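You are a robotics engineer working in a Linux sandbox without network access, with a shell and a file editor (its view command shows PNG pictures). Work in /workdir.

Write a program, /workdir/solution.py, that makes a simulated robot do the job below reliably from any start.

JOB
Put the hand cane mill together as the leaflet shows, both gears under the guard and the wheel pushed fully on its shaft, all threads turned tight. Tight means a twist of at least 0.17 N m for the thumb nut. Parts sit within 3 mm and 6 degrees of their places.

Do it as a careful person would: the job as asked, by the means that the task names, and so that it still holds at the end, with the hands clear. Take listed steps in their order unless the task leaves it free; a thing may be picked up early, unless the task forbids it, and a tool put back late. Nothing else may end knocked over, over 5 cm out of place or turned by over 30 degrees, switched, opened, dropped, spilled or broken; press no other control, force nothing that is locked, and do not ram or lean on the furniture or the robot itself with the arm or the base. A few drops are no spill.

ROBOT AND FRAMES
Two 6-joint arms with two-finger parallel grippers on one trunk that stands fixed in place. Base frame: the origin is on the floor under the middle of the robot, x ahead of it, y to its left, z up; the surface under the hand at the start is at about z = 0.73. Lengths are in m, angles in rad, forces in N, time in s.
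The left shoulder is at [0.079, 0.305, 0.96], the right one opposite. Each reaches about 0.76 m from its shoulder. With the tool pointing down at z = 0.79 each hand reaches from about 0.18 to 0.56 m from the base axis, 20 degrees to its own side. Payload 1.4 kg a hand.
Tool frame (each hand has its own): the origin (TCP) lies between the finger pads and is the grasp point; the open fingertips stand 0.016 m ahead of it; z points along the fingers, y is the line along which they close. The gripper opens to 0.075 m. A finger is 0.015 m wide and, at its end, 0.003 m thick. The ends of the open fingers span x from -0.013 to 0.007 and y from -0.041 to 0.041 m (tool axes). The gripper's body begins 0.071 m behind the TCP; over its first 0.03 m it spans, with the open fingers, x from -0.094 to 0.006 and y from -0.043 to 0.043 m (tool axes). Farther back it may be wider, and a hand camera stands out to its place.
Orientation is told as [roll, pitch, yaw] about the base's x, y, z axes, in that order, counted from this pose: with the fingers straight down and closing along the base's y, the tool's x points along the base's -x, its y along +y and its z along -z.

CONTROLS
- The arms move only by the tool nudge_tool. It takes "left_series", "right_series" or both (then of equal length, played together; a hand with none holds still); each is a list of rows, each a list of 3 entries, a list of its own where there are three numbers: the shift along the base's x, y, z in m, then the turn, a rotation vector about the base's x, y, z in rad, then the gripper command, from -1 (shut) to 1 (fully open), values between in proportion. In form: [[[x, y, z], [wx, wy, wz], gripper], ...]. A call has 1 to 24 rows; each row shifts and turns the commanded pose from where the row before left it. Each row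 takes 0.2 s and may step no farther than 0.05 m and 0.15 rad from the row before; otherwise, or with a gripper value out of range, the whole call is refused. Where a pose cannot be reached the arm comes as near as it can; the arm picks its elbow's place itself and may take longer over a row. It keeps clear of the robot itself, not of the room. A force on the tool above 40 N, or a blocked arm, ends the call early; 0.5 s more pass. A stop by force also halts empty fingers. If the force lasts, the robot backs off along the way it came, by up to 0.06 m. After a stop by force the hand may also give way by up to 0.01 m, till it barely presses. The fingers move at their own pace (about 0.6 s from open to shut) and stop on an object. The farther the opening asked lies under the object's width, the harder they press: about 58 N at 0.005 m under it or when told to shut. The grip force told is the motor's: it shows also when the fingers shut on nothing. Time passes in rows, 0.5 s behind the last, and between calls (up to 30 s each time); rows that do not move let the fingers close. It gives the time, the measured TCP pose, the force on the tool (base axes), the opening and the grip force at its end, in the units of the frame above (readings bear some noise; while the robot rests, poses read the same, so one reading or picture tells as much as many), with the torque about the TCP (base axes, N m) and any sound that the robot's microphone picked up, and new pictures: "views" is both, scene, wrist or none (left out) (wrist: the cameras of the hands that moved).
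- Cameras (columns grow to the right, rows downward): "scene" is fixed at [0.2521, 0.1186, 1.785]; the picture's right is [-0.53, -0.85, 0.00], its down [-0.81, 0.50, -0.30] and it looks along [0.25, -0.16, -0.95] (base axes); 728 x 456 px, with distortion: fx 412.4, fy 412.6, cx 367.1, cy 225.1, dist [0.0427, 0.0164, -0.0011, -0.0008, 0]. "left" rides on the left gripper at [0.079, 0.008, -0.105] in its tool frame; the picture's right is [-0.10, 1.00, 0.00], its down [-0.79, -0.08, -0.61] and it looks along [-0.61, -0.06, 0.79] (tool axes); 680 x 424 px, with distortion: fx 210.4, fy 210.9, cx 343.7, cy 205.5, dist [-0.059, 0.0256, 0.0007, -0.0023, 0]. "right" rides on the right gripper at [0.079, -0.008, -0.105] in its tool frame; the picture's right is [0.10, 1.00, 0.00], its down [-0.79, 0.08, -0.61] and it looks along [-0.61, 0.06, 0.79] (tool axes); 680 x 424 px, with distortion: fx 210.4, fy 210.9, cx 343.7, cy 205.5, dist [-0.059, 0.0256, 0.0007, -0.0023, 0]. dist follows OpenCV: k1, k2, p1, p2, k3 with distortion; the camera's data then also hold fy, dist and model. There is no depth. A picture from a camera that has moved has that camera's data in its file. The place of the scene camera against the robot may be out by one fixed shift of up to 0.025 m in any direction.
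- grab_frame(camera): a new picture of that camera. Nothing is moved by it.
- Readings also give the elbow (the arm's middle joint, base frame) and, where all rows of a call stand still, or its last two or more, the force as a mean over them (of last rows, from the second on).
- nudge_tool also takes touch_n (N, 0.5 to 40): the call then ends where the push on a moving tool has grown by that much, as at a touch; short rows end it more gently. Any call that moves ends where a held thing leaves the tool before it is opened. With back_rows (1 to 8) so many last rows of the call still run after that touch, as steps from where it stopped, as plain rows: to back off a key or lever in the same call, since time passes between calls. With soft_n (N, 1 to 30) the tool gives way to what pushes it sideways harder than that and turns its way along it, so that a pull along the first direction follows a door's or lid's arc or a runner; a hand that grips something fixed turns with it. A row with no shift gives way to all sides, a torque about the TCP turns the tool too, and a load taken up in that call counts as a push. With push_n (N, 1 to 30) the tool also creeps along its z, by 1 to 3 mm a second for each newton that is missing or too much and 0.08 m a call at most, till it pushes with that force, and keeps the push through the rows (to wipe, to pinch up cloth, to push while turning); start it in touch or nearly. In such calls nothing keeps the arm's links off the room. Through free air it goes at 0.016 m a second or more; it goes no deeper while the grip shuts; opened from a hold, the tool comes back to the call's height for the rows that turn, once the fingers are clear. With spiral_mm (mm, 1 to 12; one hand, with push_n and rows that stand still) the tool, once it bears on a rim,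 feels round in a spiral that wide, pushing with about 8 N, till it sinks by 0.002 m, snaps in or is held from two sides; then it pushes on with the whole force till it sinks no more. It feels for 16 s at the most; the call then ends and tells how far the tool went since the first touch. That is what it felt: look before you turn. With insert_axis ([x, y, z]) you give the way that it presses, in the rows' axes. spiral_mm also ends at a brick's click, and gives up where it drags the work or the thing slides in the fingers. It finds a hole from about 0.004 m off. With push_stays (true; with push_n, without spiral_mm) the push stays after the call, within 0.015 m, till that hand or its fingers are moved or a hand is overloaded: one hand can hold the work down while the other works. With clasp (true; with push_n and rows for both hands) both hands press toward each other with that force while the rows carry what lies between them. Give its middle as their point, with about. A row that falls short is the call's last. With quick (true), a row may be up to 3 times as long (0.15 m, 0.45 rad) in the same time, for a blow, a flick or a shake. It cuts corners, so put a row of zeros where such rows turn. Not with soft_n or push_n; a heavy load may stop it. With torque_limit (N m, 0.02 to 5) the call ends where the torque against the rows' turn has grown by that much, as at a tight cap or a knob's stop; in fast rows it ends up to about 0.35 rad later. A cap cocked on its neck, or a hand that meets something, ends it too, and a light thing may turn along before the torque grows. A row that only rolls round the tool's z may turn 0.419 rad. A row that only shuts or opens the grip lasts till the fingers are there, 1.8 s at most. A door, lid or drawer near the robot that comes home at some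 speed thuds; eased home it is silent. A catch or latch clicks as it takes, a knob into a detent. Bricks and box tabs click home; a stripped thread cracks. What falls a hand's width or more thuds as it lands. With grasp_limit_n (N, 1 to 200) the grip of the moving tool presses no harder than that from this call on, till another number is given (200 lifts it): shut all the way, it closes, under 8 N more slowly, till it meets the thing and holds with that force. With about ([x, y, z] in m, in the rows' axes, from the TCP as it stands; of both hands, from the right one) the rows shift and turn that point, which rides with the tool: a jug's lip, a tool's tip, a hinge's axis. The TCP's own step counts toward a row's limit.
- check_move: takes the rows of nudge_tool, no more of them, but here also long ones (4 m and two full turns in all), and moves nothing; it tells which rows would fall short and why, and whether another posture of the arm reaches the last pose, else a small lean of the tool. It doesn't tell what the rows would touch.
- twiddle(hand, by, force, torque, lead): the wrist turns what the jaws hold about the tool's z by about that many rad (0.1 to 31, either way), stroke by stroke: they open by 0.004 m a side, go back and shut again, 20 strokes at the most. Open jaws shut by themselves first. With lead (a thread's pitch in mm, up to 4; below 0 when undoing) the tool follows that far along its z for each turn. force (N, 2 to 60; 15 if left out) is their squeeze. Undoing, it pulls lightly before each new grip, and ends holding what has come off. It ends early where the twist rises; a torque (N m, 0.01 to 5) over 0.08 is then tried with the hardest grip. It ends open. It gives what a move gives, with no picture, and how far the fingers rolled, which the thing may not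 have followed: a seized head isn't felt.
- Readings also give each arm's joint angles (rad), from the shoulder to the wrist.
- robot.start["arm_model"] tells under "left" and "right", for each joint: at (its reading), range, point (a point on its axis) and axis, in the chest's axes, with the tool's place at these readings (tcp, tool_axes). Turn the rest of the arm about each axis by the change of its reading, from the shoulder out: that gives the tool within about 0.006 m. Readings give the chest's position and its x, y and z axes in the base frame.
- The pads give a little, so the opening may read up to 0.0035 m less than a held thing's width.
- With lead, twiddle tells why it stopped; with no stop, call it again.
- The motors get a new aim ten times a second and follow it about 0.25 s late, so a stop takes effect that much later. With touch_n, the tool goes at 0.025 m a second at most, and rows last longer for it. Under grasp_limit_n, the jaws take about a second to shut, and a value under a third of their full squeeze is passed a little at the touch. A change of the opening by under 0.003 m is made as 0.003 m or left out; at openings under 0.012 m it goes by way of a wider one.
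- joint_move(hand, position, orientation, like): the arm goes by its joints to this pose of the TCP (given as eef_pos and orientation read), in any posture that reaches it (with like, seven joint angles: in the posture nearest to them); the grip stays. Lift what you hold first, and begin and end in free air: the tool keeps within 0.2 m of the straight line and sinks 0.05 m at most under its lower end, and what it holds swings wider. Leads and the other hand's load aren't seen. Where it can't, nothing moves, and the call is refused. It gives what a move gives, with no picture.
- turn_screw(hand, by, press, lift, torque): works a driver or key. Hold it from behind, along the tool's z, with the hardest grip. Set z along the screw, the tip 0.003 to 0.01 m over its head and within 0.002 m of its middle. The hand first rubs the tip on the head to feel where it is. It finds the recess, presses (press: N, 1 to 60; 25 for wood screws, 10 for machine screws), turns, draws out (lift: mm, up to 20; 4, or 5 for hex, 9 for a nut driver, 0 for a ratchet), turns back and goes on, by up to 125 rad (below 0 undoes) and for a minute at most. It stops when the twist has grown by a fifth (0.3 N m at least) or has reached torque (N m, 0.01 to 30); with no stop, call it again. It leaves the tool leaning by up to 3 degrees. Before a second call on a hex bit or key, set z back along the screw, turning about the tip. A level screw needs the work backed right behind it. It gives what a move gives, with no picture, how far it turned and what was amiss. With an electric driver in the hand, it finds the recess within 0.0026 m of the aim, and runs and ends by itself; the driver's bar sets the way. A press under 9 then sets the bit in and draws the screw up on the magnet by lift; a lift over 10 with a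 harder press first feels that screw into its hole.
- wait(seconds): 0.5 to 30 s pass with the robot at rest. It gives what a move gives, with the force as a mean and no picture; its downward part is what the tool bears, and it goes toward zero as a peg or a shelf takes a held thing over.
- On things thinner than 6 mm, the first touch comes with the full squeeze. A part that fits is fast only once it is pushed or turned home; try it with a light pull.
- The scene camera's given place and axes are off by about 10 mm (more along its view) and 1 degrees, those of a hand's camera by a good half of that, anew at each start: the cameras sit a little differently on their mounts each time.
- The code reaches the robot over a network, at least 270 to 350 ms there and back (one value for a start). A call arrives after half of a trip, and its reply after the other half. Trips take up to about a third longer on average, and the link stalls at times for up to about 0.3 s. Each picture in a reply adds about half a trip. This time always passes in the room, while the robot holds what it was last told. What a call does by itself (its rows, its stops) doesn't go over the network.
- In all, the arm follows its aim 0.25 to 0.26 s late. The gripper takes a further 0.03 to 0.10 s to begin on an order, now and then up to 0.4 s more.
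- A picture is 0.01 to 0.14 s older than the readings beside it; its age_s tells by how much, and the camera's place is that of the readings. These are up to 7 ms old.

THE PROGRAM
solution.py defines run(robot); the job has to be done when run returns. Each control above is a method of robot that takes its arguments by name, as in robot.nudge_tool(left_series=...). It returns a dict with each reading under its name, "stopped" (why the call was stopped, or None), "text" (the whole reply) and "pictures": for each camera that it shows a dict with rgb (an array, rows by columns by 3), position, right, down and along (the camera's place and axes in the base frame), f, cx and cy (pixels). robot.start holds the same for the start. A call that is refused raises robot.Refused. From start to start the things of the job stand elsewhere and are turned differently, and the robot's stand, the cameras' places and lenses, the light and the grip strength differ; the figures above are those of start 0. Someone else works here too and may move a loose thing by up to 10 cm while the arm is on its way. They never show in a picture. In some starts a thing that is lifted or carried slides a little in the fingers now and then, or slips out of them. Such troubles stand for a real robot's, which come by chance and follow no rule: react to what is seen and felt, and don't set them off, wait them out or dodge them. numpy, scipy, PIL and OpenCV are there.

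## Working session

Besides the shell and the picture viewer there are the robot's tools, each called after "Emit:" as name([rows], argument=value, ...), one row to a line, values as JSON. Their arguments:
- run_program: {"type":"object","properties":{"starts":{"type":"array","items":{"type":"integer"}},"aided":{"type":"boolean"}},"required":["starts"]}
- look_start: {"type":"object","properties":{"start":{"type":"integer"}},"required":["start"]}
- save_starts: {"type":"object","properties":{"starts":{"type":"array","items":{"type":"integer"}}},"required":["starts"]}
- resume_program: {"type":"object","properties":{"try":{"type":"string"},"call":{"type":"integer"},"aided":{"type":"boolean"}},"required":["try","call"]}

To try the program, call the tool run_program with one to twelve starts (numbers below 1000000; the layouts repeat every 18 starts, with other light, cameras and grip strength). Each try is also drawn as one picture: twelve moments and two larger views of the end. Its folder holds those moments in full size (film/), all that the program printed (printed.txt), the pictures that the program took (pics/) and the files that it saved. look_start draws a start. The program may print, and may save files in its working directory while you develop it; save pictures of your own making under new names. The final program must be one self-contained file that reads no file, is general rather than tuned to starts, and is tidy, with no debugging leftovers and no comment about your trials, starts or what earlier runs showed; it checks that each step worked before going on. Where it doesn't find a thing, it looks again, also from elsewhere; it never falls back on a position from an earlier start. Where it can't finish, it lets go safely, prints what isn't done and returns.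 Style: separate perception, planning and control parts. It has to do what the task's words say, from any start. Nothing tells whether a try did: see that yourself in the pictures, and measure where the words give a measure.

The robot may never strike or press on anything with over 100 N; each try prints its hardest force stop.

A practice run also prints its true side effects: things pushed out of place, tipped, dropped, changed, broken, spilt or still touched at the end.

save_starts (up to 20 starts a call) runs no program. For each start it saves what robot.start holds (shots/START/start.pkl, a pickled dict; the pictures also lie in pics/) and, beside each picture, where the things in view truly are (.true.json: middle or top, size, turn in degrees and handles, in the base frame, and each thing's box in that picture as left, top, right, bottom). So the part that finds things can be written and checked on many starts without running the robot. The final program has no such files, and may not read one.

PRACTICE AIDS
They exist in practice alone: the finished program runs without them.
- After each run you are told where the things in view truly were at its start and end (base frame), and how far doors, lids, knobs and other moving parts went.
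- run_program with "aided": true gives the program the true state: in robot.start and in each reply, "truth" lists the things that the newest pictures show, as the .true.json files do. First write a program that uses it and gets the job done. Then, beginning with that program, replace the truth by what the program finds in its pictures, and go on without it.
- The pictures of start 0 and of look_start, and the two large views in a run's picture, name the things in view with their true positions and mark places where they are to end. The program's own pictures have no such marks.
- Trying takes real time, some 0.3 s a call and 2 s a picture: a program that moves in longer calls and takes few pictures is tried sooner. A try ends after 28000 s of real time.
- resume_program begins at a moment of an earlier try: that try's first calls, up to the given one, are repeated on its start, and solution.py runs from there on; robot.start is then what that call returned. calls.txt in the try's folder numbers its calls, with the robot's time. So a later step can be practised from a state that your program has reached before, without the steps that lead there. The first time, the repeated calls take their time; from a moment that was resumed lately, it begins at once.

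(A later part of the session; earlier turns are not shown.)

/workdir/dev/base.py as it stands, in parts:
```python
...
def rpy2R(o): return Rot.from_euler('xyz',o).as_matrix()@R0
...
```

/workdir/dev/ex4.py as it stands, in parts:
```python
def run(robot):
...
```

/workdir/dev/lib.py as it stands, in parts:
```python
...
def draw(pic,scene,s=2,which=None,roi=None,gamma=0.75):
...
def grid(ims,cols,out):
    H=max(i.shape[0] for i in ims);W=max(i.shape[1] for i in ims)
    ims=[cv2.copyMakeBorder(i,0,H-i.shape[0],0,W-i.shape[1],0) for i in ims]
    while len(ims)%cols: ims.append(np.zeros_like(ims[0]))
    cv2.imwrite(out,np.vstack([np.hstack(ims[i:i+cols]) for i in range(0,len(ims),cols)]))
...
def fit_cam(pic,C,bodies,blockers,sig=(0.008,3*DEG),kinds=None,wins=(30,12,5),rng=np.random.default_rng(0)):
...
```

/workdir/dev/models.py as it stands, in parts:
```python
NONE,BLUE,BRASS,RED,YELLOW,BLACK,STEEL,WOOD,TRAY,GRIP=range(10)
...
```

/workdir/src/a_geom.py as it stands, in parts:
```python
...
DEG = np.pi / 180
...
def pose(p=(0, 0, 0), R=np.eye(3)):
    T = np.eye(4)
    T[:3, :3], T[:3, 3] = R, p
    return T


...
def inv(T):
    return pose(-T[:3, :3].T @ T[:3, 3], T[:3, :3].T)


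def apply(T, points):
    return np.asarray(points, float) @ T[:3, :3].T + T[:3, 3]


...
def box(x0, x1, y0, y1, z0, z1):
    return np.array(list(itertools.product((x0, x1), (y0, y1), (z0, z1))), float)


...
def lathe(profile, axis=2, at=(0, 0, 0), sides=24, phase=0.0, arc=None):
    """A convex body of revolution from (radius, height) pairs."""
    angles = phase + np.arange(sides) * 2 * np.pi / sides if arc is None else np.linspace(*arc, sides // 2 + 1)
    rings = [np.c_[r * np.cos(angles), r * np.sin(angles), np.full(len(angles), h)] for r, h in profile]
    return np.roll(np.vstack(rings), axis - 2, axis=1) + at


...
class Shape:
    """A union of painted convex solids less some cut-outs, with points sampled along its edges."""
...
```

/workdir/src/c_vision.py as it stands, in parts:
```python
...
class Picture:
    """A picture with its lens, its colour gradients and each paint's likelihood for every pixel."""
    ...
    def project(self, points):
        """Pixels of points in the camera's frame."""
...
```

```bash
cd /workdir; cat dev/ex4.py; cat tmp/armfit.py; cat dev/ba.py; cat shots/3/pics/*scene*.true.json | head -c 3000; ls shots/3/pics runs/006_start16 runs/006_start16/pics | head -80
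```

```text
def run(robot):
    st=robot.start
    arms={s:Arm(robot,s) for s in('left','right')}
    K={s:Kin(st['arm_model'][s],st['chest position'],st['chest axes']) for s in arms}
    Q={s:K[s].q0.copy() for s in arms};log=[]
    def jgo(s,q,g):
        a=arms[s];k=K[s];q0=Q[s];n=int(np.ceil(np.abs(q-q0).max()/0.045))+1
        rows=[]
        for u in np.linspace(0,1,n+1)[1:]:
            p,R=k.fk(q0+(q-q0)*u);rows.append([list(p-a.p),list(logR(R@a.R.T)),g]);a.p,a.R=p,R
        rows+=[[[0,0,0],[0,0,0],g]]*3;a.g=g
        for i in range(0,len(rows),24):
            a.last=robot.nudge_tool(**{s+'_series':rows[i:i+24]})
            if a.last['stopped']:print('STOP',a.last['stopped'])
        Q[s]=q;return a.last
    def to(s,p,R,g):
        q,e=K[s].ik(np.array(p),R)
        if e>1e-3: print('noik',s,p);return None
        r=jgo(s,q,g);d=np.linalg.norm(arms[s].meas()[0]-p)
        if d>0.006:print('off',s,d)
        return r
    def snap(cam,r):
        p=robot.grab_frame(camera=cam)
        log.append(dict(side=cam,pic=p['pictures'][cam],read={k:v for k,v in r.items() if k not in('pictures','text','truth')}))
    up=ori(-45,30)
    for rl,g,obs in((0,1.,0),(0,-1.,0),(90,1.,0),(90,0.,0),(-90,1.,0),(-90,-1.,0),(45,1.,0),(-45,1.,0),(0,1.,1),(90,1.,1),(-90,1.,1),(-45,0.,1)):
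        R=ori(-70,55)@rv([0,0,np.radians(rl)])
        ax=np.array([0.33,0.03,0.86]);to('left',ax+R@np.array([0.044,0,0]),R,g)
        r=to('right',[0.36,0.03,1.02] if obs==0 else [0.34,-0.03,0.97],ori(70,20) if obs==0 else ori(80,60),-1.)
        if r: snap('right',r);snap('left',r)
    jgo('right',K['right'].q0,1.)
    f=[t for t in st['truth'] if 'frame' in t['name']][0];Rf=rv([0,0,np.radians(f['yaw'])]);c=np.r_[f['centre'][:2],0.73]
    post=c+Rf@np.array([-0.053,0.024,0.115]);yaw=f['yaw']+90
    L=arms['left'];to('left',[0.35,0.2,1.0],ori(yaw,0),1.)
    to('left',post+[0,0,0.07],ori(yaw,15),0.5);L.go(post,hold=2);r=L.go(g=-1.,hold=4);snap('left',r)
    for i in range(4): r=L.go(L.p+[0,0,0.01],hold=3);print(r['left_torque'],[t for t in robot.grab_frame(camera='scene')['truth'] if 'frame' in t['name']])
    snap('left',r)
    L.go(L.p+[-0.16,-0.1,0],rv([0,0,-0.8])@L.R,step=0.015,rstep=0.05,hold=3);L.go(L.p+[0,0,-0.04],step=0.01,hold=3);L.go(g=1.,hold=4);L.go(L.p+[0,0,0.1])
    pickle.dump(dict(log=log,truth=st['truth'],start={k:v for k,v in st.items() if k!='pictures'}),open('views.pkl','wb'))
exec(open('dev/lib.py').read())
sys.path.insert(0,'dev');from base import Kin,rpy2R
from scipy.optimize import least_squares
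sets=pickle.load(open('tmp/sets.pkl','rb'))
for s in sets[:2]:
  st=pickle.load(open(f"runs/{s['name']}/views.pkl",'rb'))['start']
  for side in('left','right'):
    K=Kin(st['arm_model'][side],st['chest position'],st['chest axes'])
    V=[v for v in s['views'] if v['side']==side and v['read'] and v['c']>0.4 and v['n']>300]
    D=[]
    for v in V:
        q=np.array(v['read'][side+'_joint angles'])[K.idx];Tt=pose(v['read'][side+'_eef_pos'],rpy2R(v['read'][side+'_orientation']))
        G=Picture(v['pic']).given;p,R,J,Pj=K.fk(q,True)
        D.append(dict(q=q,Tt=Tt,G=G,C=v['C'],J=J,Pj=Pj,cmd=v['cmd'],fk=pose(p,R),ft=v['read'][side+'_ft_force']))
    M=[inv(d['Tt'])@d['G'] for d in D];M0=M[0]
    print(s['name'],side,len(D),'mount spread',np.std([between(M0,m) for m in M],0)*1e3,'fk-read',np.abs([between(d['fk'],d['Tt']) for d in D]).max(0)*1e3)
    E=np.array([between(d['G'],d['C']) for d in D]);U=np.r_[[1e3]*3,[1/DEG]*3];print('  raw',E.mean(0)*U,E.std(0)*U)
    def tau(d):
        A=d['J'][3:].T;Pj=d['Pj'];Tt=d['Tt']
        ms=[(1.5,(Pj[1]+Pj[2])/2,1),(1.0,(Pj[2]+Pj[3])/2,2),(0.45,Pj[4],3),(0.4,Pj[5],4),(0.6,apply(Tt,[-.035,0,-.09]),5)]
        return np.array([sum(A[j]@np.cross(c-Pj[j],[0,0,-9.81*m]) for m,c,k in ms if k>=j) for j in range(6)])
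    for d in D:d['tau']=tau(d)
    def pred(x,d,mode):
        dq=x[:6].copy()
        if mode>0: dq+=x[12:18]*d['tau']
        if mode>1: dq+=x[18:24]*np.tanh(d['tau']/0.05)
        if mode>2: dq+=x[30:36]*d['q']
        if mode>3: dq+=x[36:42]*np.sign(d['cmd']-d['q'])
        p,R=K.fk(d['q']+dq);T=pose(p,R)@inv(d['fk'])@d['G']@moved(np.eye(4),x[6:12])
        return moved(np.eye(4),x[24:30])@T
    for mode in range(5):
        pr=np.r_[[2*DEG]*6,[4*MM]*3,[.5*DEG]*3,[1*DEG]*12,[1*MM]*3,[.05*DEG]*3,[1*DEG]*12]
        f=lambda x:np.r_[np.concatenate([between(pred(x,d,mode),d['C'])/np.r_[[.5*MM]*3,[.15*DEG]*3] for d in D]),x/pr]
        r=least_squares(f,np.zeros(42),loss='soft_l1',x_scale=pr);x=r.x
        R=np.array([between(pred(x,d,mode),d['C'])*U for d in D])
        print('  mode',mode,'res',1.48*np.median(abs(R),0),'max',abs(R).max(0))
        if mode in(2,4): print('     off',x[:6]/DEG,'mount',x[6:12]*U,'\n     compl',x[12:18]/DEG,'lash',x[18:24]/DEG,*(('\n     scale',x[30:36]/DEG,'dir',x[36:42]/DEG) if mode==4 else()))
exec(open('dev/lib.py').read())
import scipy.sparse as sp, scipy.sparse.linalg as spl
sets=pickle.load(open('tmp/sets.pkl','rb'))
FIX={('frame',a) for a in 'bx by br tr tz'.split()}|{('pan','t'),('pan','f'),('chute','t'),('tray','gx'),('tray','gy')}
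def allv(k,p):
    s,c=MODELS[k][0](p);return np.vstack([np.asarray(v,float) for v,_ in s]+list(c))*MM
def run(win,sig,iters=3,only=None):
    S={k:build(k) for k in MODELS}
    names=[(g,a) for g in PARAMS for a in PARAMS[g] if (g,a) not in FIX and (only is None or g in only)];col={n:i for i,n in enumerate(names)}
    dS={}
    for k,(f,g) in MODELS.items():
        v0=allv(k,PARAMS[g]);ds=[];cs=[]
        for a in PARAMS[g]:
            if (g,a) not in col: continue
            p=P(PARAMS[g]);p[a]+=0.01;d=(allv(k,p)-v0)/0.01;sh=S[k]
            ds.append(d[sh.ends[:,0]]*(1-sh.share)+d[sh.ends[:,1]]*sh.share);cs.append(col[g,a])
        dS[k]=(np.array(ds).reshape(len(ds),len(S[k].points),3),np.array(cs,int))
    n=len(names);prior=[1/3.**2]*n;pres=[0]*n;blocks=[]
    for s in sets:
        s['col']=[]
        if 'orig' not in s or len(s['orig'])!=len(s['bodies']): s['orig']=[T for k,T in s['bodies']]
        for (k,T),T0 in zip(s['bodies'],s['orig']):
            s['col'].append(n);n+=6
            sg=[.4*MM,.4*MM,.2*MM,.05*DEG,.05*DEG,.4*DEG]
            if k=='frame': sg[2]=0.01*MM
            if k in('short','long','chute','guard','wheel'): sg=[1.5*MM,1.5*MM,.3*MM,.5*DEG,.2*DEG,.5*DEG]
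            if k in('short','long'): sg[2]=.5*MM;sg[4]=10*DEG
            if k=='chute': sg[3]=sg[4]=3*DEG
            if 'tray' in k: sg=[10*MM,10*MM,.01*MM,.01*DEG,.01*DEG,2*DEG]
            prior+=list(1/np.array(sg)**2);pres+=list(between(T0,T))
        for v in s['views']:
            if v['c']<0.33 or v['n']<60: continue
            v['col']=n;n+=6;prior+=[1/.01**2]*3+[1/(3*DEG)**2]*3;pres+=[0]*6
            pic=Picture(v['pic']);C=v['C'];scene=[(S[k],inv(C)@T) for k,T in s['bodies']]
            for (k,T),c0,(sh,Tc) in zip(s['bodies'],s['col'],scene):
                if np.linalg.norm(apply(Tc,sh.middle))>(0.45 if sh.radius>0.1 else 0.3): continue
                o=Outline(pic,sh,Tc,scene,win,spacing=3,most=700)
                if o.count<10: continue
                pc=apply(Tc,o.points);off,g=o.linearise(pc)
                J=np.c_[cam_grad(C,pc,g),obj_grad(C,T,o.points,g),np.einsum('pnd,nd->np',dS[k][0][:,o.index],g@Tc[:3,:3])]
                o.picture=None
                blocks.append((o,off,J,np.r_[v['col']+np.arange(6),c0+np.arange(6),dS[k][1]],v,k))
    prior=np.array(prior);pres=np.array(pres);x=np.zeros(n)
    for sg in np.geomspace(sig,max(0.7,sig/2.5),iters):
        H=np.diag(prior);b=-prior*(pres+x);stat={}
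        for o,off,J,cols,v,k in blocks:
            r,c=o.match(off+J@x[cols],sg);w=c/max(sg,1)**2*0.5
            H[np.ix_(cols,cols)]+=J.T@(J*w[:,None]);b[cols]+=J.T@(w*r);stat.setdefault(k,[]).append(c)
        x+=1.5*np.linalg.solve(H,b)
    for (g,a),i in col.items(): PARAMS[g][a]=round(float(PARAMS[g][a]+x[i]),2)
    f=PARAMS['frame'];m=(f.ry0+f.ry1)/2;f.update(ry0=m-1.5,ry1=m+1.5);c=PARAMS['chute'];c['z1']=max(c.z1,c.z0+2)
    for s in sets:
        for b_,c0 in zip(s['bodies'],s['col']): b_[1]=moved(b_[1],x[c0:c0+6])
        for v in s['views']:
            if 'col' in v: c0=v.pop('col');v['C']=moved(v['C'],x[c0:c0+6])
    print({k:round(float(np.concatenate(c).mean()),2) for k,c in stat.items()})
def save():
    json.dump(PARAMS,open('dev/params.json','w'));pickle.dump(sets,open('tmp/sets.pkl','wb'))
def show(*gs):
    for g in gs or PARAMS: print(g,' '.join(f'{a}={b}' for a,b in PARAMS[g].items()))
def best_views(kind,n=4,size=500,out='tmp/a.png',cols=3,skip=0,over=True):
    S={k:build(k) for k in MODELS};c=[]
    for si,s in enumerate(sets):
        for vi,v in enumerate(s['views']):
            if v['c']<0.33: continue
            for bi,(k,T) in enumerate(s['bodies']):
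                if k!=kind:continue
                pc=apply(inv(v['C'])@T,S[k].vertices)
                if pc[:,2].min()<0.03: continue
                u=np.array([680,424])-(pc[:,:2]/pc[:,2:]*210+[343,205])
                ok=((u>0)&(u<[680,424])).all(1)&~((abs(u[:,0]-340)<100)&(u[:,1]<230))
                if ok.mean()>0.9: c.append((np.linalg.norm(pc.mean(0)),si,vi,bi,u.min(0),u.max(0)))
    c.sort(key=lambda a:a[0]);ims=[]
    for d,si,vi,bi,a,b in c[skip:skip+n]:
        s=sets[si];v=s['views'][vi];w=min(424,int((b-a).max()+16));m=np.clip(((a+b)/2-w/2).astype(int),0,[680-w,424-w])
        ims.append(draw(Picture(v['pic']),[(S[k],inv(v['C'])@T) for k,T in s['bodies']],size/w,[bi] if over else [],(m[0],m[1],m[0]+w,m[1]+w)))
    if out: grid(ims,cols,out)
    return ims
{"time_s": 0.0, "things": [{"name": "cane mill frame", "centre": [0.525, 0.016, 0.809], "size": [0.2, 0.17, 0.159], "yaw": 70.0, "tilt": 0, "foot_top_z": [0.73, 0.889], "box": [314, 180, 411, 283]}, {"name": "juice pan", "centre": [0.685, 0.405, 0.746], "size": [0.085, 0.1, 0.02], "yaw": -90.0, "tilt": 0, "foot_top_z": [0.736, 0.756], "box": [300, 46, 352, 92]}, {"name": "half bearing", "centre": [0.509, 0.172, 0.742], "size": [0.023, 0.04, 0.024], "yaw": -93.0, "tilt": 0, "foot_top_z": [0.73, 0.754], "box": [306, 170, 327, 190]}, {"name": "double bearing", "centre": [0.492, 0.305, 0.759], "size": [0.023, 0.04, 0.046], "yaw": -90.0, "tilt": 0, "foot_top_z": [0.736, 0.782], "box": [267, 124, 290, 150]}, {"name": "half bearing", "centre": [0.492, 0.37, 0.748], "size": [0.023, 0.04, 0.024], "yaw": -90.0, "tilt": 180, "foot_top_z": [0.736, 0.76], "box": [255, 109, 276, 129]}, {"name": "half bearing", "centre": [0.47, -0.202, 0.748], "size": [0.023, 0.04, 0.024], "yaw": -86.0, "tilt": 0, "foot_top_z": [0.736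, 0.76], "box": [393, 321, 410, 338]}, {"name": "double bearing", "centre": [0.474, -0.266, 0.759], "size": [0.023, 0.04, 0.046], "yaw": -86.0, "tilt": 0, "foot_top_z": [0.736, 0.782], "box": [408, 341, 433, 364]}, {"name": "half bearing", "centre": [0.479, -0.331, 0.748], "size": [0.023, 0.04, 0.024], "yaw": -86.0, "tilt": 180, "foot_top_z": [0.736, 0.76], "box": [429, 368, 453, 391]}, {"name": "short roller", "centre": [0.571, 0.386, 0.767], "size": [0.044, 0.044, 0.148], "yaw": 180.0, "tilt": 90, "foot_top_z": [0.742, 0.792], "box": [264, 63, 309, 118]}, {"name": "long roller", "centre": [0.555, -0.288, 0.767], "size": [0.044, 0.044, 0.175], "yaw": -176.0, "tilt": 90, "foot_top_z": [0.742, 0.792], "box": [422, 296, 492, 375]}, {"name": "gear guard", "centre": [0.7, 0.268, 0.808], "size": [0.022, 0.062, 0.144], "yaw": -90.0, "tilt": 0, "foot_top_z": [0.736, 0.88], "box": [347, 66, 376, 117]}, {"name": "mill top plate", "centre": [0.676, -0.372, 0.747], "size": [0.126, 0.066, 0.023], "yaw": 4.0, "tilt": 0, "foot_top_z": [0.736, 0.759], "box": [496, 307, 565, 374]}, {"name": "hand wheel", "centre": [0.67, -0.229, 0.765], "size": [0.124, 0.121, 0.058], "yaw": 64.0, "tilt": 0, "foot_top_z": [0.736, 0.794], "box": [454, 250, 513, 314]}, {"name": "feed chute", "centre": [0.658, 0.207, 0.752], "size": [0.036, 0.062, 0.078], "yaw": 105.0, "tilt": 84, "foot_top_z": [0.729, 0.774], "box": [340, 110, 378, 143]}, {"name": "thumb nut", "centre": [0.492, 0.435, 0.749], "size": [0.025, 0.025, 0.027], "yaw": -90.0, "tilt": 0, "foot_top_z": [0.736, 0.763], "box": [245, 92, 257, 105]}, {"name": "thumb nut", "centre": [0.484, -0.396, 0.749], "size": [0.025, 0.025, 0.027], "yaw": -86.0, "tilt": 0, "foot_top_z": [0.736, 0.763], "box": [457, 401, 472, 415]}]}runs/006_start16:
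calls.txt
film
film.png
pics
printed.txt
solution.py
views.pkl

runs/006_start16/pics:
000_left.json
000_left.png
000_right.json
000_right.png
000_scene.json
000_scene.png
008_right.json
008_right.png
009_left.json
009_left.png
013_right.json
013_right.png
014_left.json
014_left.png
020_right.json
020_right.png
021_left.json
021_left.png
024_right.json
024_right.png
026_left.json
026_left.png
035_right.json
035_right.png
036_left.json
036_left.png
040_right.json
040_right.png
041_left.json
041_left.png
048_right.json
048_right.png
049_left.json
049_left.png
056_right.json
056_right.png
057_left.json
057_left.png
063_right.json
063_right.png
064_left.json
064_left.png
069_right.json
069_right.png
070_left.json
070_left.png
079_right.json
079_right.png
080_left.json
080_left.png
084_right.json
084_right.png
085_left.json
085_left.png
095_left.json
095_left.png
098_scene.json
098_scene.png
100_scene.json
100_scene.png
102_scene.json
102_scene.png
104_scene.json
104_scene.png
105_left.json
105_left.png

shots/3/pics:
000_left.json
000_left.png
```

View /workdir/start0/pics/000_scene.png

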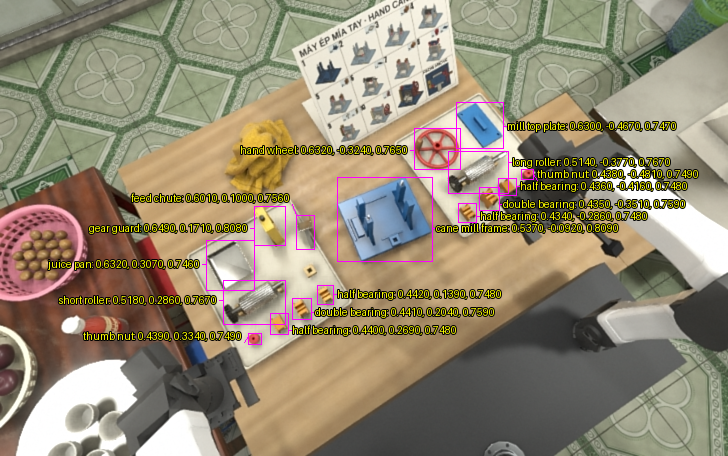

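```bash
cd /workdir; cat mont.py; P=runs/006_start16/pics; python mont.py tmp/a.png 3 0.95 1 $P/008_right.png $P/013_right.png $P/020_right.png $P/035_right.png $P/063_right.png $P/069_right.png; python mont.py tmp/b.png 2 1.4 1 $P/009_left.png $P/014_left.png $P/026_left.png $P/095_left.png
```

```text
import sys,cv2,glob,numpy as np
# mont.py out cols scale rot180 files...
out=sys.argv[1];cols=int(sys.argv[2]);s=float(sys.argv[3]);rot=int(sys.argv[4]);fs=sys.argv[5:]
ims=[]
for f in fs:
    im=cv2.imread(f)
    if rot: im=im[::-1,::-1].copy()
    im=cv2.resize(im,None,fx=s,fy=s,interpolation=cv2.INTER_CUBIC if s>1 else cv2.INTER_AREA)
    cv2.putText(im,f.split('/')[-1],(5,18),0,0.55,(0,255,255),2);ims.append(im)
H=max(i.shape[0] for i in ims);W=max(i.shape[1] for i in ims)
ims=[cv2.copyMakeBorder(i,0,H-i.shape[0],0,W-i.shape[1],0) for i in ims]
while len(ims)%cols: ims.append(np.zeros_like(ims[0]))
cv2.imwrite(out,np.vstack([np.hstack(ims[i:i+cols]) for i in range(0,len(ims),cols)]))
```

View /workdir/tmp/a.png

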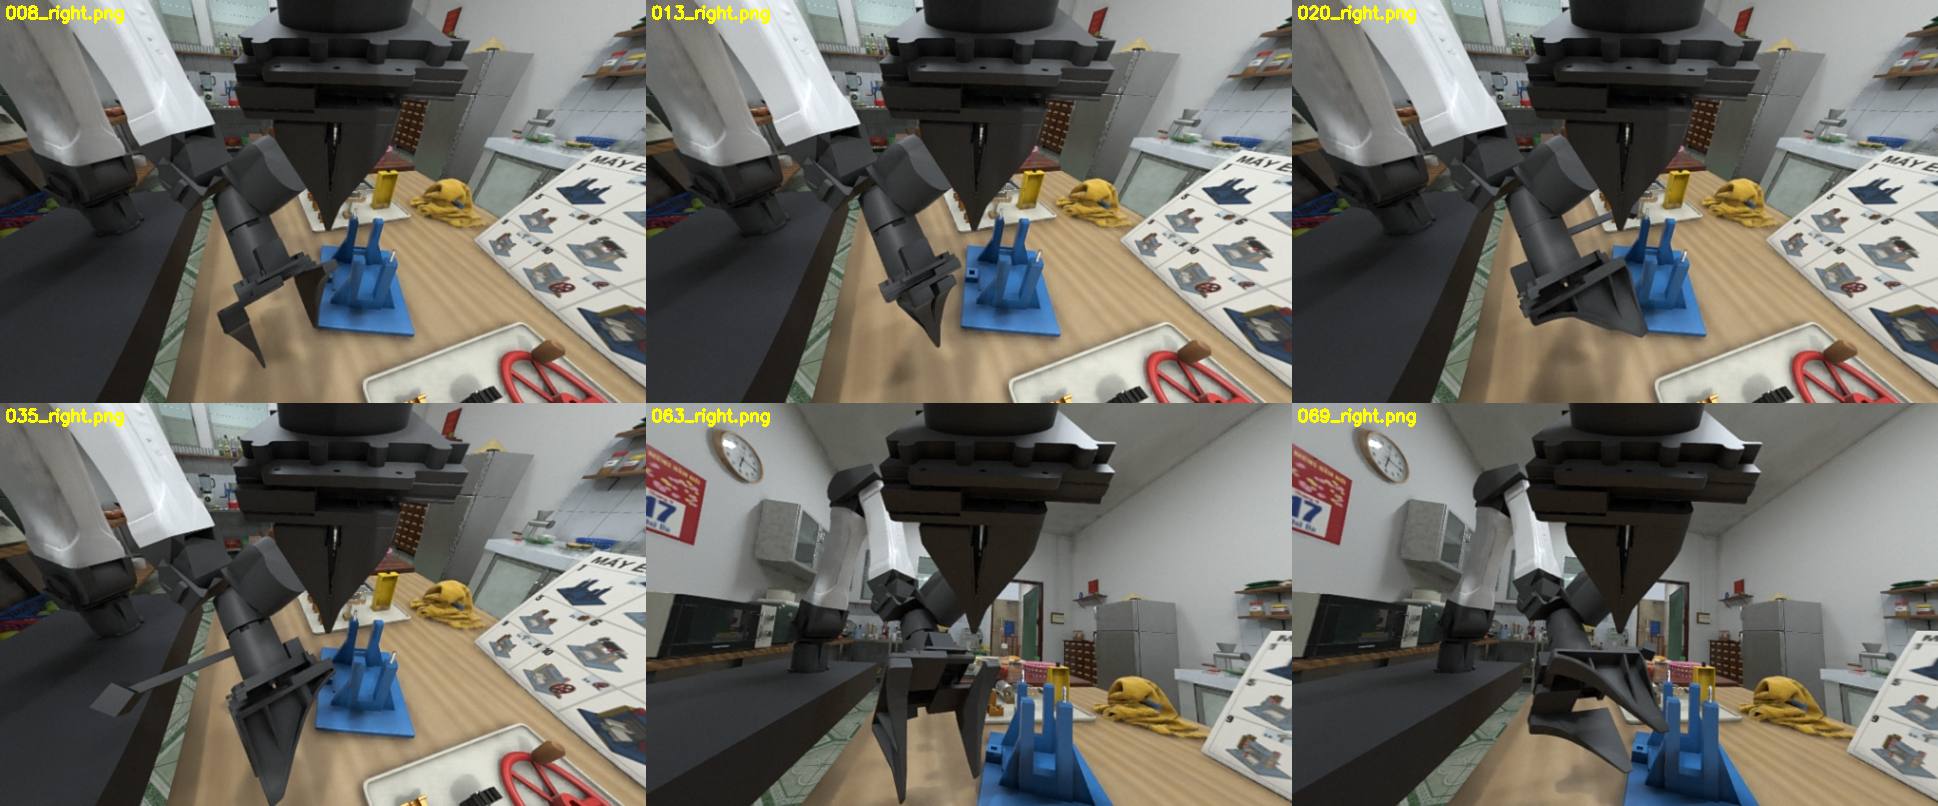

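View /workdir/tmp/b.png

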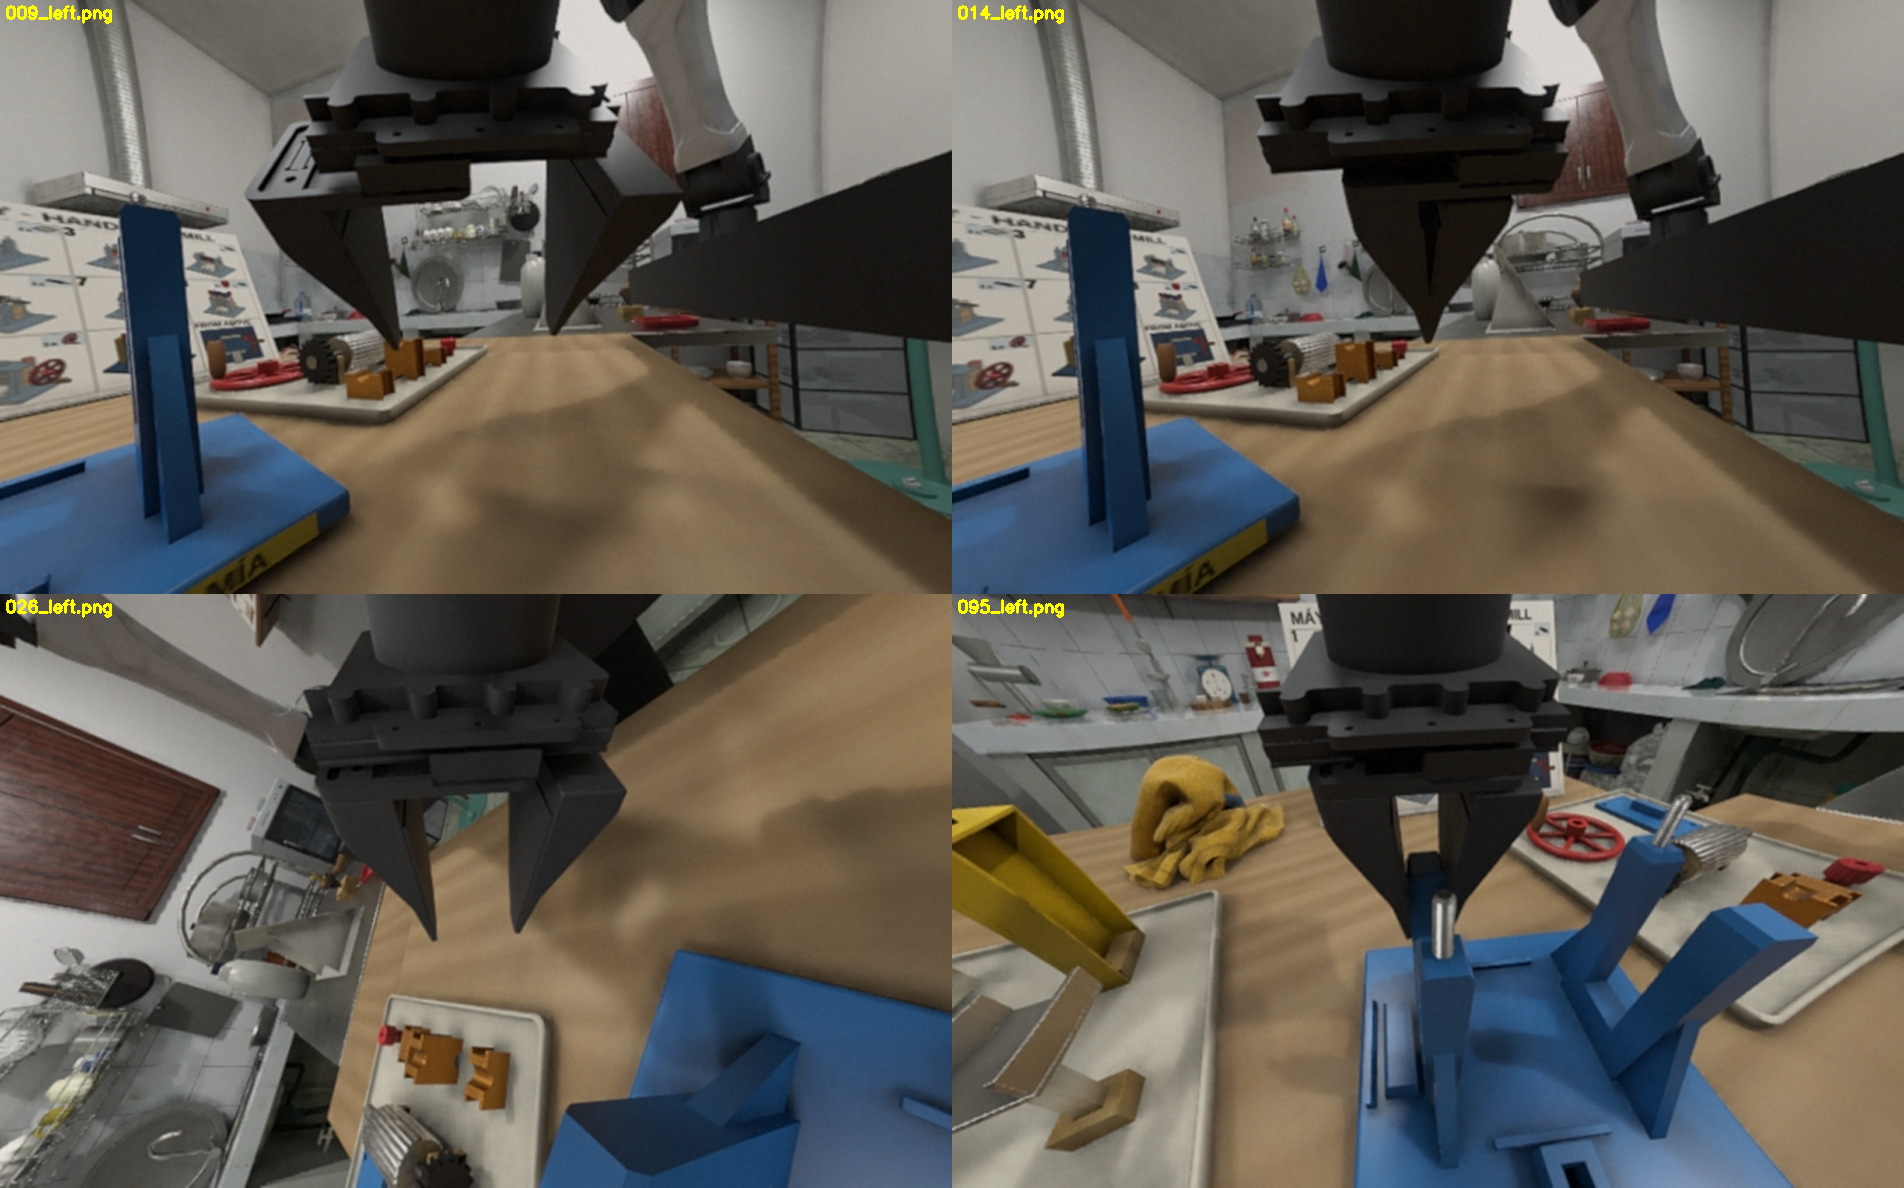

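```bash
cd /workdir; cat > tmp/z.py <<'E'
import cv2,numpy as np,sys
P='runs/006_start16/pics/'
def c(f,x,y,w,S=620,g=0.55):
    im=cv2.imread(P+f+'.png')[::-1,::-1];im=(255*(im/255.)**g).astype(np.uint8)
    y=min(max(y,0),424-w)
    return cv2.resize(im[y:y+w,x:x+w],(S,S),interpolation=cv2.INTER_CUBIC)
a=[c('020_right',190,190,200),c('035_right',170,224,200),c('063_right',190,224,200),c('069_right',210,220,200),c('026_left',220,70,200),c('009_left',170,50,210)]
cv2.imwrite('tmp/a.png',np.vstack([np.hstack(a[:3]),np.hstack(a[3:])]))
E
python tmp/z.py; python - <<'E'
import pickle,numpy as np
np.set_printoptions(precision=4,suppress=True,linewidth=150)
import sys;sys.path.insert(0,'/workdir/dev');from base import *
for s in (0,5,11):
    st=pickle.load(open(f'/workdir/shots/{s}/start.pkl','rb'))
    if s==0: print(st.keys());print(st['arm_model']['left'])
    print(st['chest position'],st['chest axes'],st['arm_model']['left']['point'][0],st['arm_model']['right']['point'][0])
    for side in('left','right'):
        p=st['pictures'][side];R=rpy2R(st[side+'_orientation']);print(R.T@(np.array(p['position'])-st[side+'_eef_pos']),R.T@p['along'],R.T@p['right'],p['f'],p['cx'],p['cy'])
E
```

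```text
dict_keys(['stopped', 'text', 'clock', 'left_eef_pos', 'left_orientation', 'left_ft_force', 'left_torque', 'left_grip_width', 'left_grasp_force', 'left_joint angles', 'left_elbow', 'right_eef_pos', 'right_orientation', 'right_ft_force', 'right_torque', 'right_grip_width', 'right_grasp_force', 'right_joint angles', 'right_elbow', 'chest position', 'chest axes', 'pictures', 'arm_model'])
{'at': [-0.23876, 0.11153, 0.0, 1.75475, 1.27793, 1.5797, -0.23283], 'range': [[-2.58309, 3.01942], [-1.53589, 2.05949], [0.0, 0.0], [0.03491, 3.05433], [-1.53589, 1.53589], [0.03491, 3.10669], [-2.05949, 2.05949]], 'point': [[0.06, 0.3, -0.0409], [0.0794, 0.3047, 0.0], [0.0794, 0.3047, 0.0], [0.108, 0.3117, 0.2624], [0.3527, 0.3712, 0.2484], [0.3909, 0.3805, 0.1743], [0.3523, 0.3715, 0.1391]], 'axis': [[0.0, 0.0, -1.0], [-0.2365, 0.9716, 0.0], [0.0, 0.0, 0.0], [-0.2365, 0.9716, 0.0], [-0.2365, 0.9716, 0.0], [0.9716, 0.2365, -0.0027], [0.0047, -0.008, 1.0]], 'slides': [False, False, False, False, False, False, False], 'tcp': [0.3077, 0.3723, 0.0083], 'tool_axes': [[-1.0, -0.006, 0.0047], [-0.0059, 1.0, 0.008], [-0.0047, 0.008, -1.0]]}
[-0.0, -0.0, 0.9601] [[1.0, -0.0004, 0.0], [0.0004, 1.0, 0.0], [0.0, 0.0, 1.0]] [0.06, 0.3, -0.0409] [0.06, -0.3, -0.0409]
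[ 0.0788  0.0074 -0.104 ] [-0.6096 -0.0617  0.7903] [-0.0977  0.9951  0.0024] 210.4 343.7 205.5
[ 0.0787 -0.0073 -0.1052] [-0.6095  0.0577  0.7908] [0.0955 0.9954 0.001 ] 210.4 343.7 205.5
[-0.0, -0.0, 0.96] [[1.0, -0.0004, 0.0], [0.0004, 1.0, 0.0], [0.0, 0.0, 1.0]] [0.06, 0.3, -0.0409] [0.06, -0.3, -0.0409]
[ 0.0784  0.0082 -0.1041] [-0.6084 -0.0608  0.7914] [-0.0977  0.9951  0.0012] 210.4 343.7 205.5
[ 0.0794 -0.0067 -0.1052] [-0.6083  0.0569  0.7917] [0.0972 0.9953 0.003 ] 210.4 343.7 205.5
[-0.0001, -0.0, 0.9599] [[1.0, -0.0004, 0.0], [0.0004, 1.0, 0.0], [0.0, 0.0, 1.0]] [0.06, 0.3, -0.0409] [0.06, -0.3, -0.0409]
[ 0.0794  0.0084 -0.1043] [-0.6088 -0.0583  0.7911] [-0.0971  0.9953 -0.0013] 210.4 343.7 205.5
[ 0.0797 -0.0079 -0.1051] [-0.6093  0.0609  0.7906] [ 0.0985  0.9951 -0.0007] 210.4 343.7 205.5
```

View /workdir/tmp/a.png

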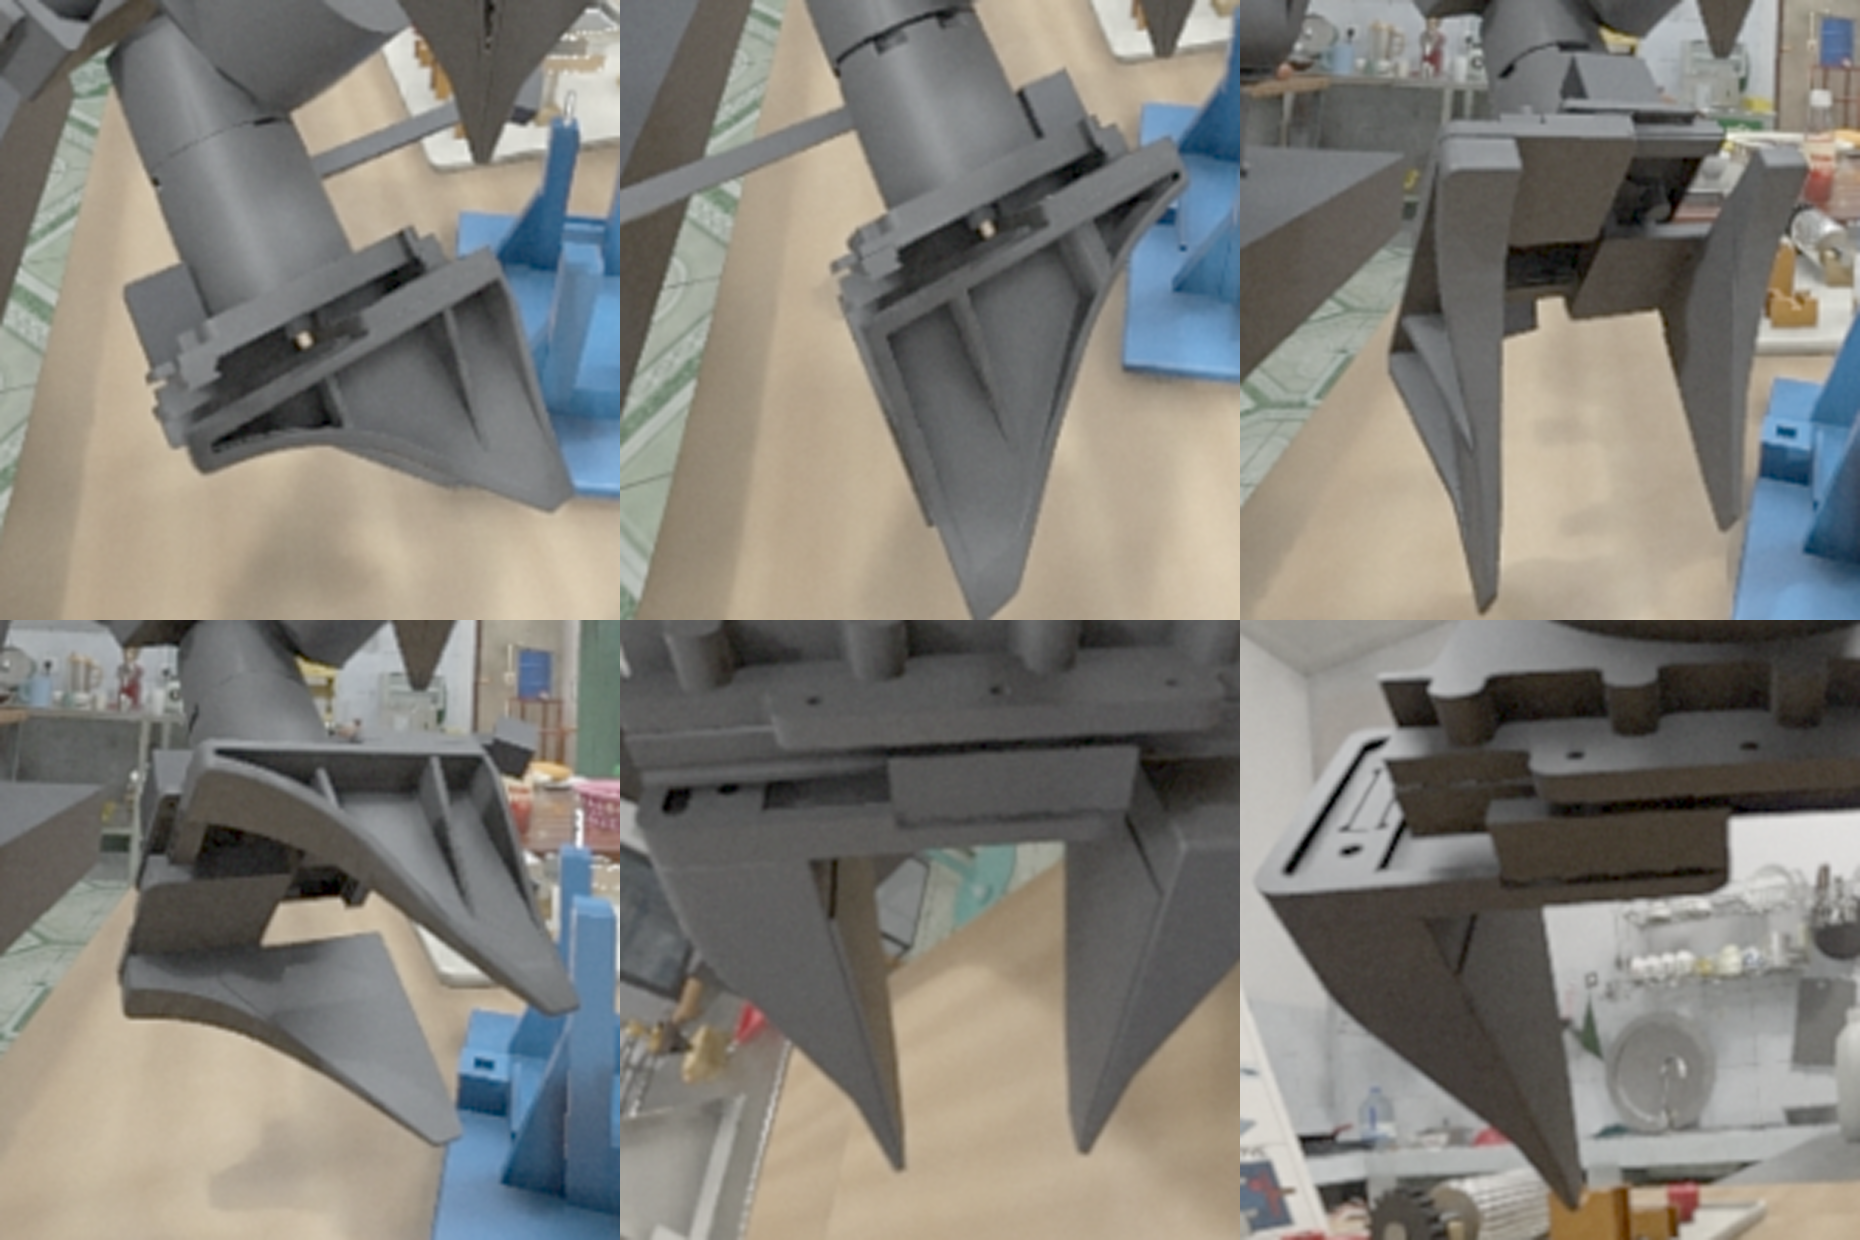

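```bash
cd /workdir; cat > dev/handfit.py <<'E'
exec(open('/workdir/dev/lib.py').read())
sys.path.insert(0,'/workdir/dev');from base import rpy2R
H=P(z0=13,f0=6,b0=-2,t0=2.5,u0=2.5, z1=-10,f1=6,b1=-20,t1=7,u1=6, z2=-35,f2=5,b2=-42,t2=17,u2=11, z3=-50,f3=4,b3=-66,t3=23,u3=12, z4=-58,f4=4,b4=-92,t4=26,u4=10,z5=-65,
    rx0=-92,rx1=4,ry=42,rz0=-69,rz1=-78,px0=-88,px1=0,py=42,pz=-87,mr=28.5,mz=-185,wy=38)
if os.path.exists('/workdir/dev/hand.json'): H.update(json.load(open('/workdir/dev/hand.json')))
def m_finger(p,k):
    sec=[np.array([[p[f'f{i}'],0,p[f'z{i}']],[p[f'b{i}'],0,p[f'z{i}']],[p[f'f{i}'],k*p[f't{i}'],p[f'z{i}']],[p[f'b{i}'],k*p[f'u{i}'],p[f'z{i}']]],float) for i in range(5)]
    sec.append(sec[-1]*[1,1,0]+[0,0,p.z5])
    return [(np.vstack([a,b]),BLACK) for a,b in zip(sec,sec[1:])],[]
def m_palm(p):
    return [(box(p.rx0,p.rx1,-p.ry,p.ry,p.rz1,p.rz0),BLACK),(box(p.px0,p.px1,-p.py,p.py,p.pz,p.rz1),BLACK),(lathe([(p.mr,p.pz),(p.mr,p.mz)],at=(-44,0,0),sides=32),BLACK)],[]
HM=[lambda p:m_finger(p,1),lambda p:m_finger(p,-1),m_palm]
def shapes(): return [Shape(*f(H)) for f in HM]
def hand(S,T,w): return [(S[0],T@pose([0,w/2,0])),(S[1],T@pose([0,-w/2,0])),(S[2],T)]
def tool(r,s): return pose(r[s+'_eef_pos'],rpy2R(r[s+'_orientation']))
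def groups():
    G=[]
    for s in range(18):
        st=pickle.load(open(f'/workdir/shots/{s}/start.pkl','rb'))
        for side in('left','right'):
            pic=st['pictures'][side];G.append(dict(name=f'{s}{side}',own=True,side=side,views=[(pic,st[side+'_grip_width'])],C=inv(tool(st,side))@Picture(pic).given))
    for run in('006_start16','005_start7','005_start12'):
        log=pickle.load(open(f'/workdir/runs/{run}/views.pkl','rb'))['log']
        for side in('left','right'):
            V=[v for v in log if v['side']==side and v.get('read')][:12]
            v=V[0];G.append(dict(name=run+side,own=True,side=side,views=[(v['pic'],v['read'][side+'_grip_width']) for v in V],C=inv(tool(v['read'],side))@Picture(v['pic']).given))
        if run[:3]=='006':
            for v in log:
                if v['side']=='right': G.append(dict(name='x',own=False,views=[(v['pic'],v['read']['left_grip_width'])],C=inv(tool(v['read'],'left'))@Picture(v['pic']).given,block=inv(Picture(v['pic']).given)@tool(v['read'],'right')))
    for g in G: g['C0']=g['C']
    return G
def coarse(g,S,sig):
    pic,w=g['views'][0];pic=Picture(pic)
    bl=[] if g['own'] else hand(S,g['block'],0)
    g['C'],g['c'],n=fit_cam(pic,g['C'],[('h',s,T) for s,T in hand(S,np.eye(4),w)],bl,sig)
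def over(g,S,i=0,s=3,roi=None):
    pic,w=g['views'][i];sc=hand(S,inv(g['C']),w)
    if roi is None:
        u=[679,423]-Picture(pic).project(apply(inv(g['C']),[-.03 if not g['own'] else 0,0,-.045]));u=np.clip(u-110,0,[460,204]).astype(int);roi=(*u,*(u+220))
    return draw(Picture(pic),sc,s,roi=roi,gamma=0.55)
E
cat > tmp/t.py <<'E'
exec(open('dev/handfit.py').read())
G=groups();S=shapes()
for g in G: coarse(g,S,(0.005,0.6*DEG) if g['own'] else (0.012,2*DEG))
pickle.dump(G,open('tmp/hand.pkl','wb'))
X_=[g for g in G if not g['own']]
print([round(g['c'],2) for g in G])
grid([over(g,S,s=2.8) for g in (X_[2],X_[4],X_[8],X_[9],G[0],G[36])],3,'tmp/a.png')
E
time python tmp/t.py
```

```text
[np.float64(0.44), np.float64(0.42), np.float64(0.41), np.float64(0.47), np.float64(0.46), np.float64(0.42), np.float64(0.44), np.float64(0.41), np.float64(0.45), np.float64(0.38), np.float64(0.43), np.float64(0.43), np.float64(0.38), np.float64(0.45), np.float64(0.41), np.float64(0.46), np.float64(0.4), np.float64(0.41), np.float64(0.41), np.float64(0.44), np.float64(0.47), np.float64(0.41), np.float64(0.45), np.float64(0.49), np.float64(0.38), np.float64(0.43), np.float64(0.47), np.float64(0.47), np.float64(0.47), np.float64(0.42), np.float64(0.4), np.float64(0.42), np.float64(0.41), np.float64(0.42), np.float64(0.35), np.float64(0.46), np.float64(0.43), np.float64(0.46), np.float64(0.45), np.float64(0.46), np.float64(0.55), np.float64(0.45), np.float64(0.43), np.float64(0.42), np.float64(0.41), np.float64(0.45), np.float64(0.45), np.float64(0.49), np.float64(0.49), np.float64(0.49), np.float64(0.45), np.float64(0.46), np.float64(0.37), np.float64(0.46)]
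real	0m12.940s
user	0m19.444s
sys	0m0.838s
```

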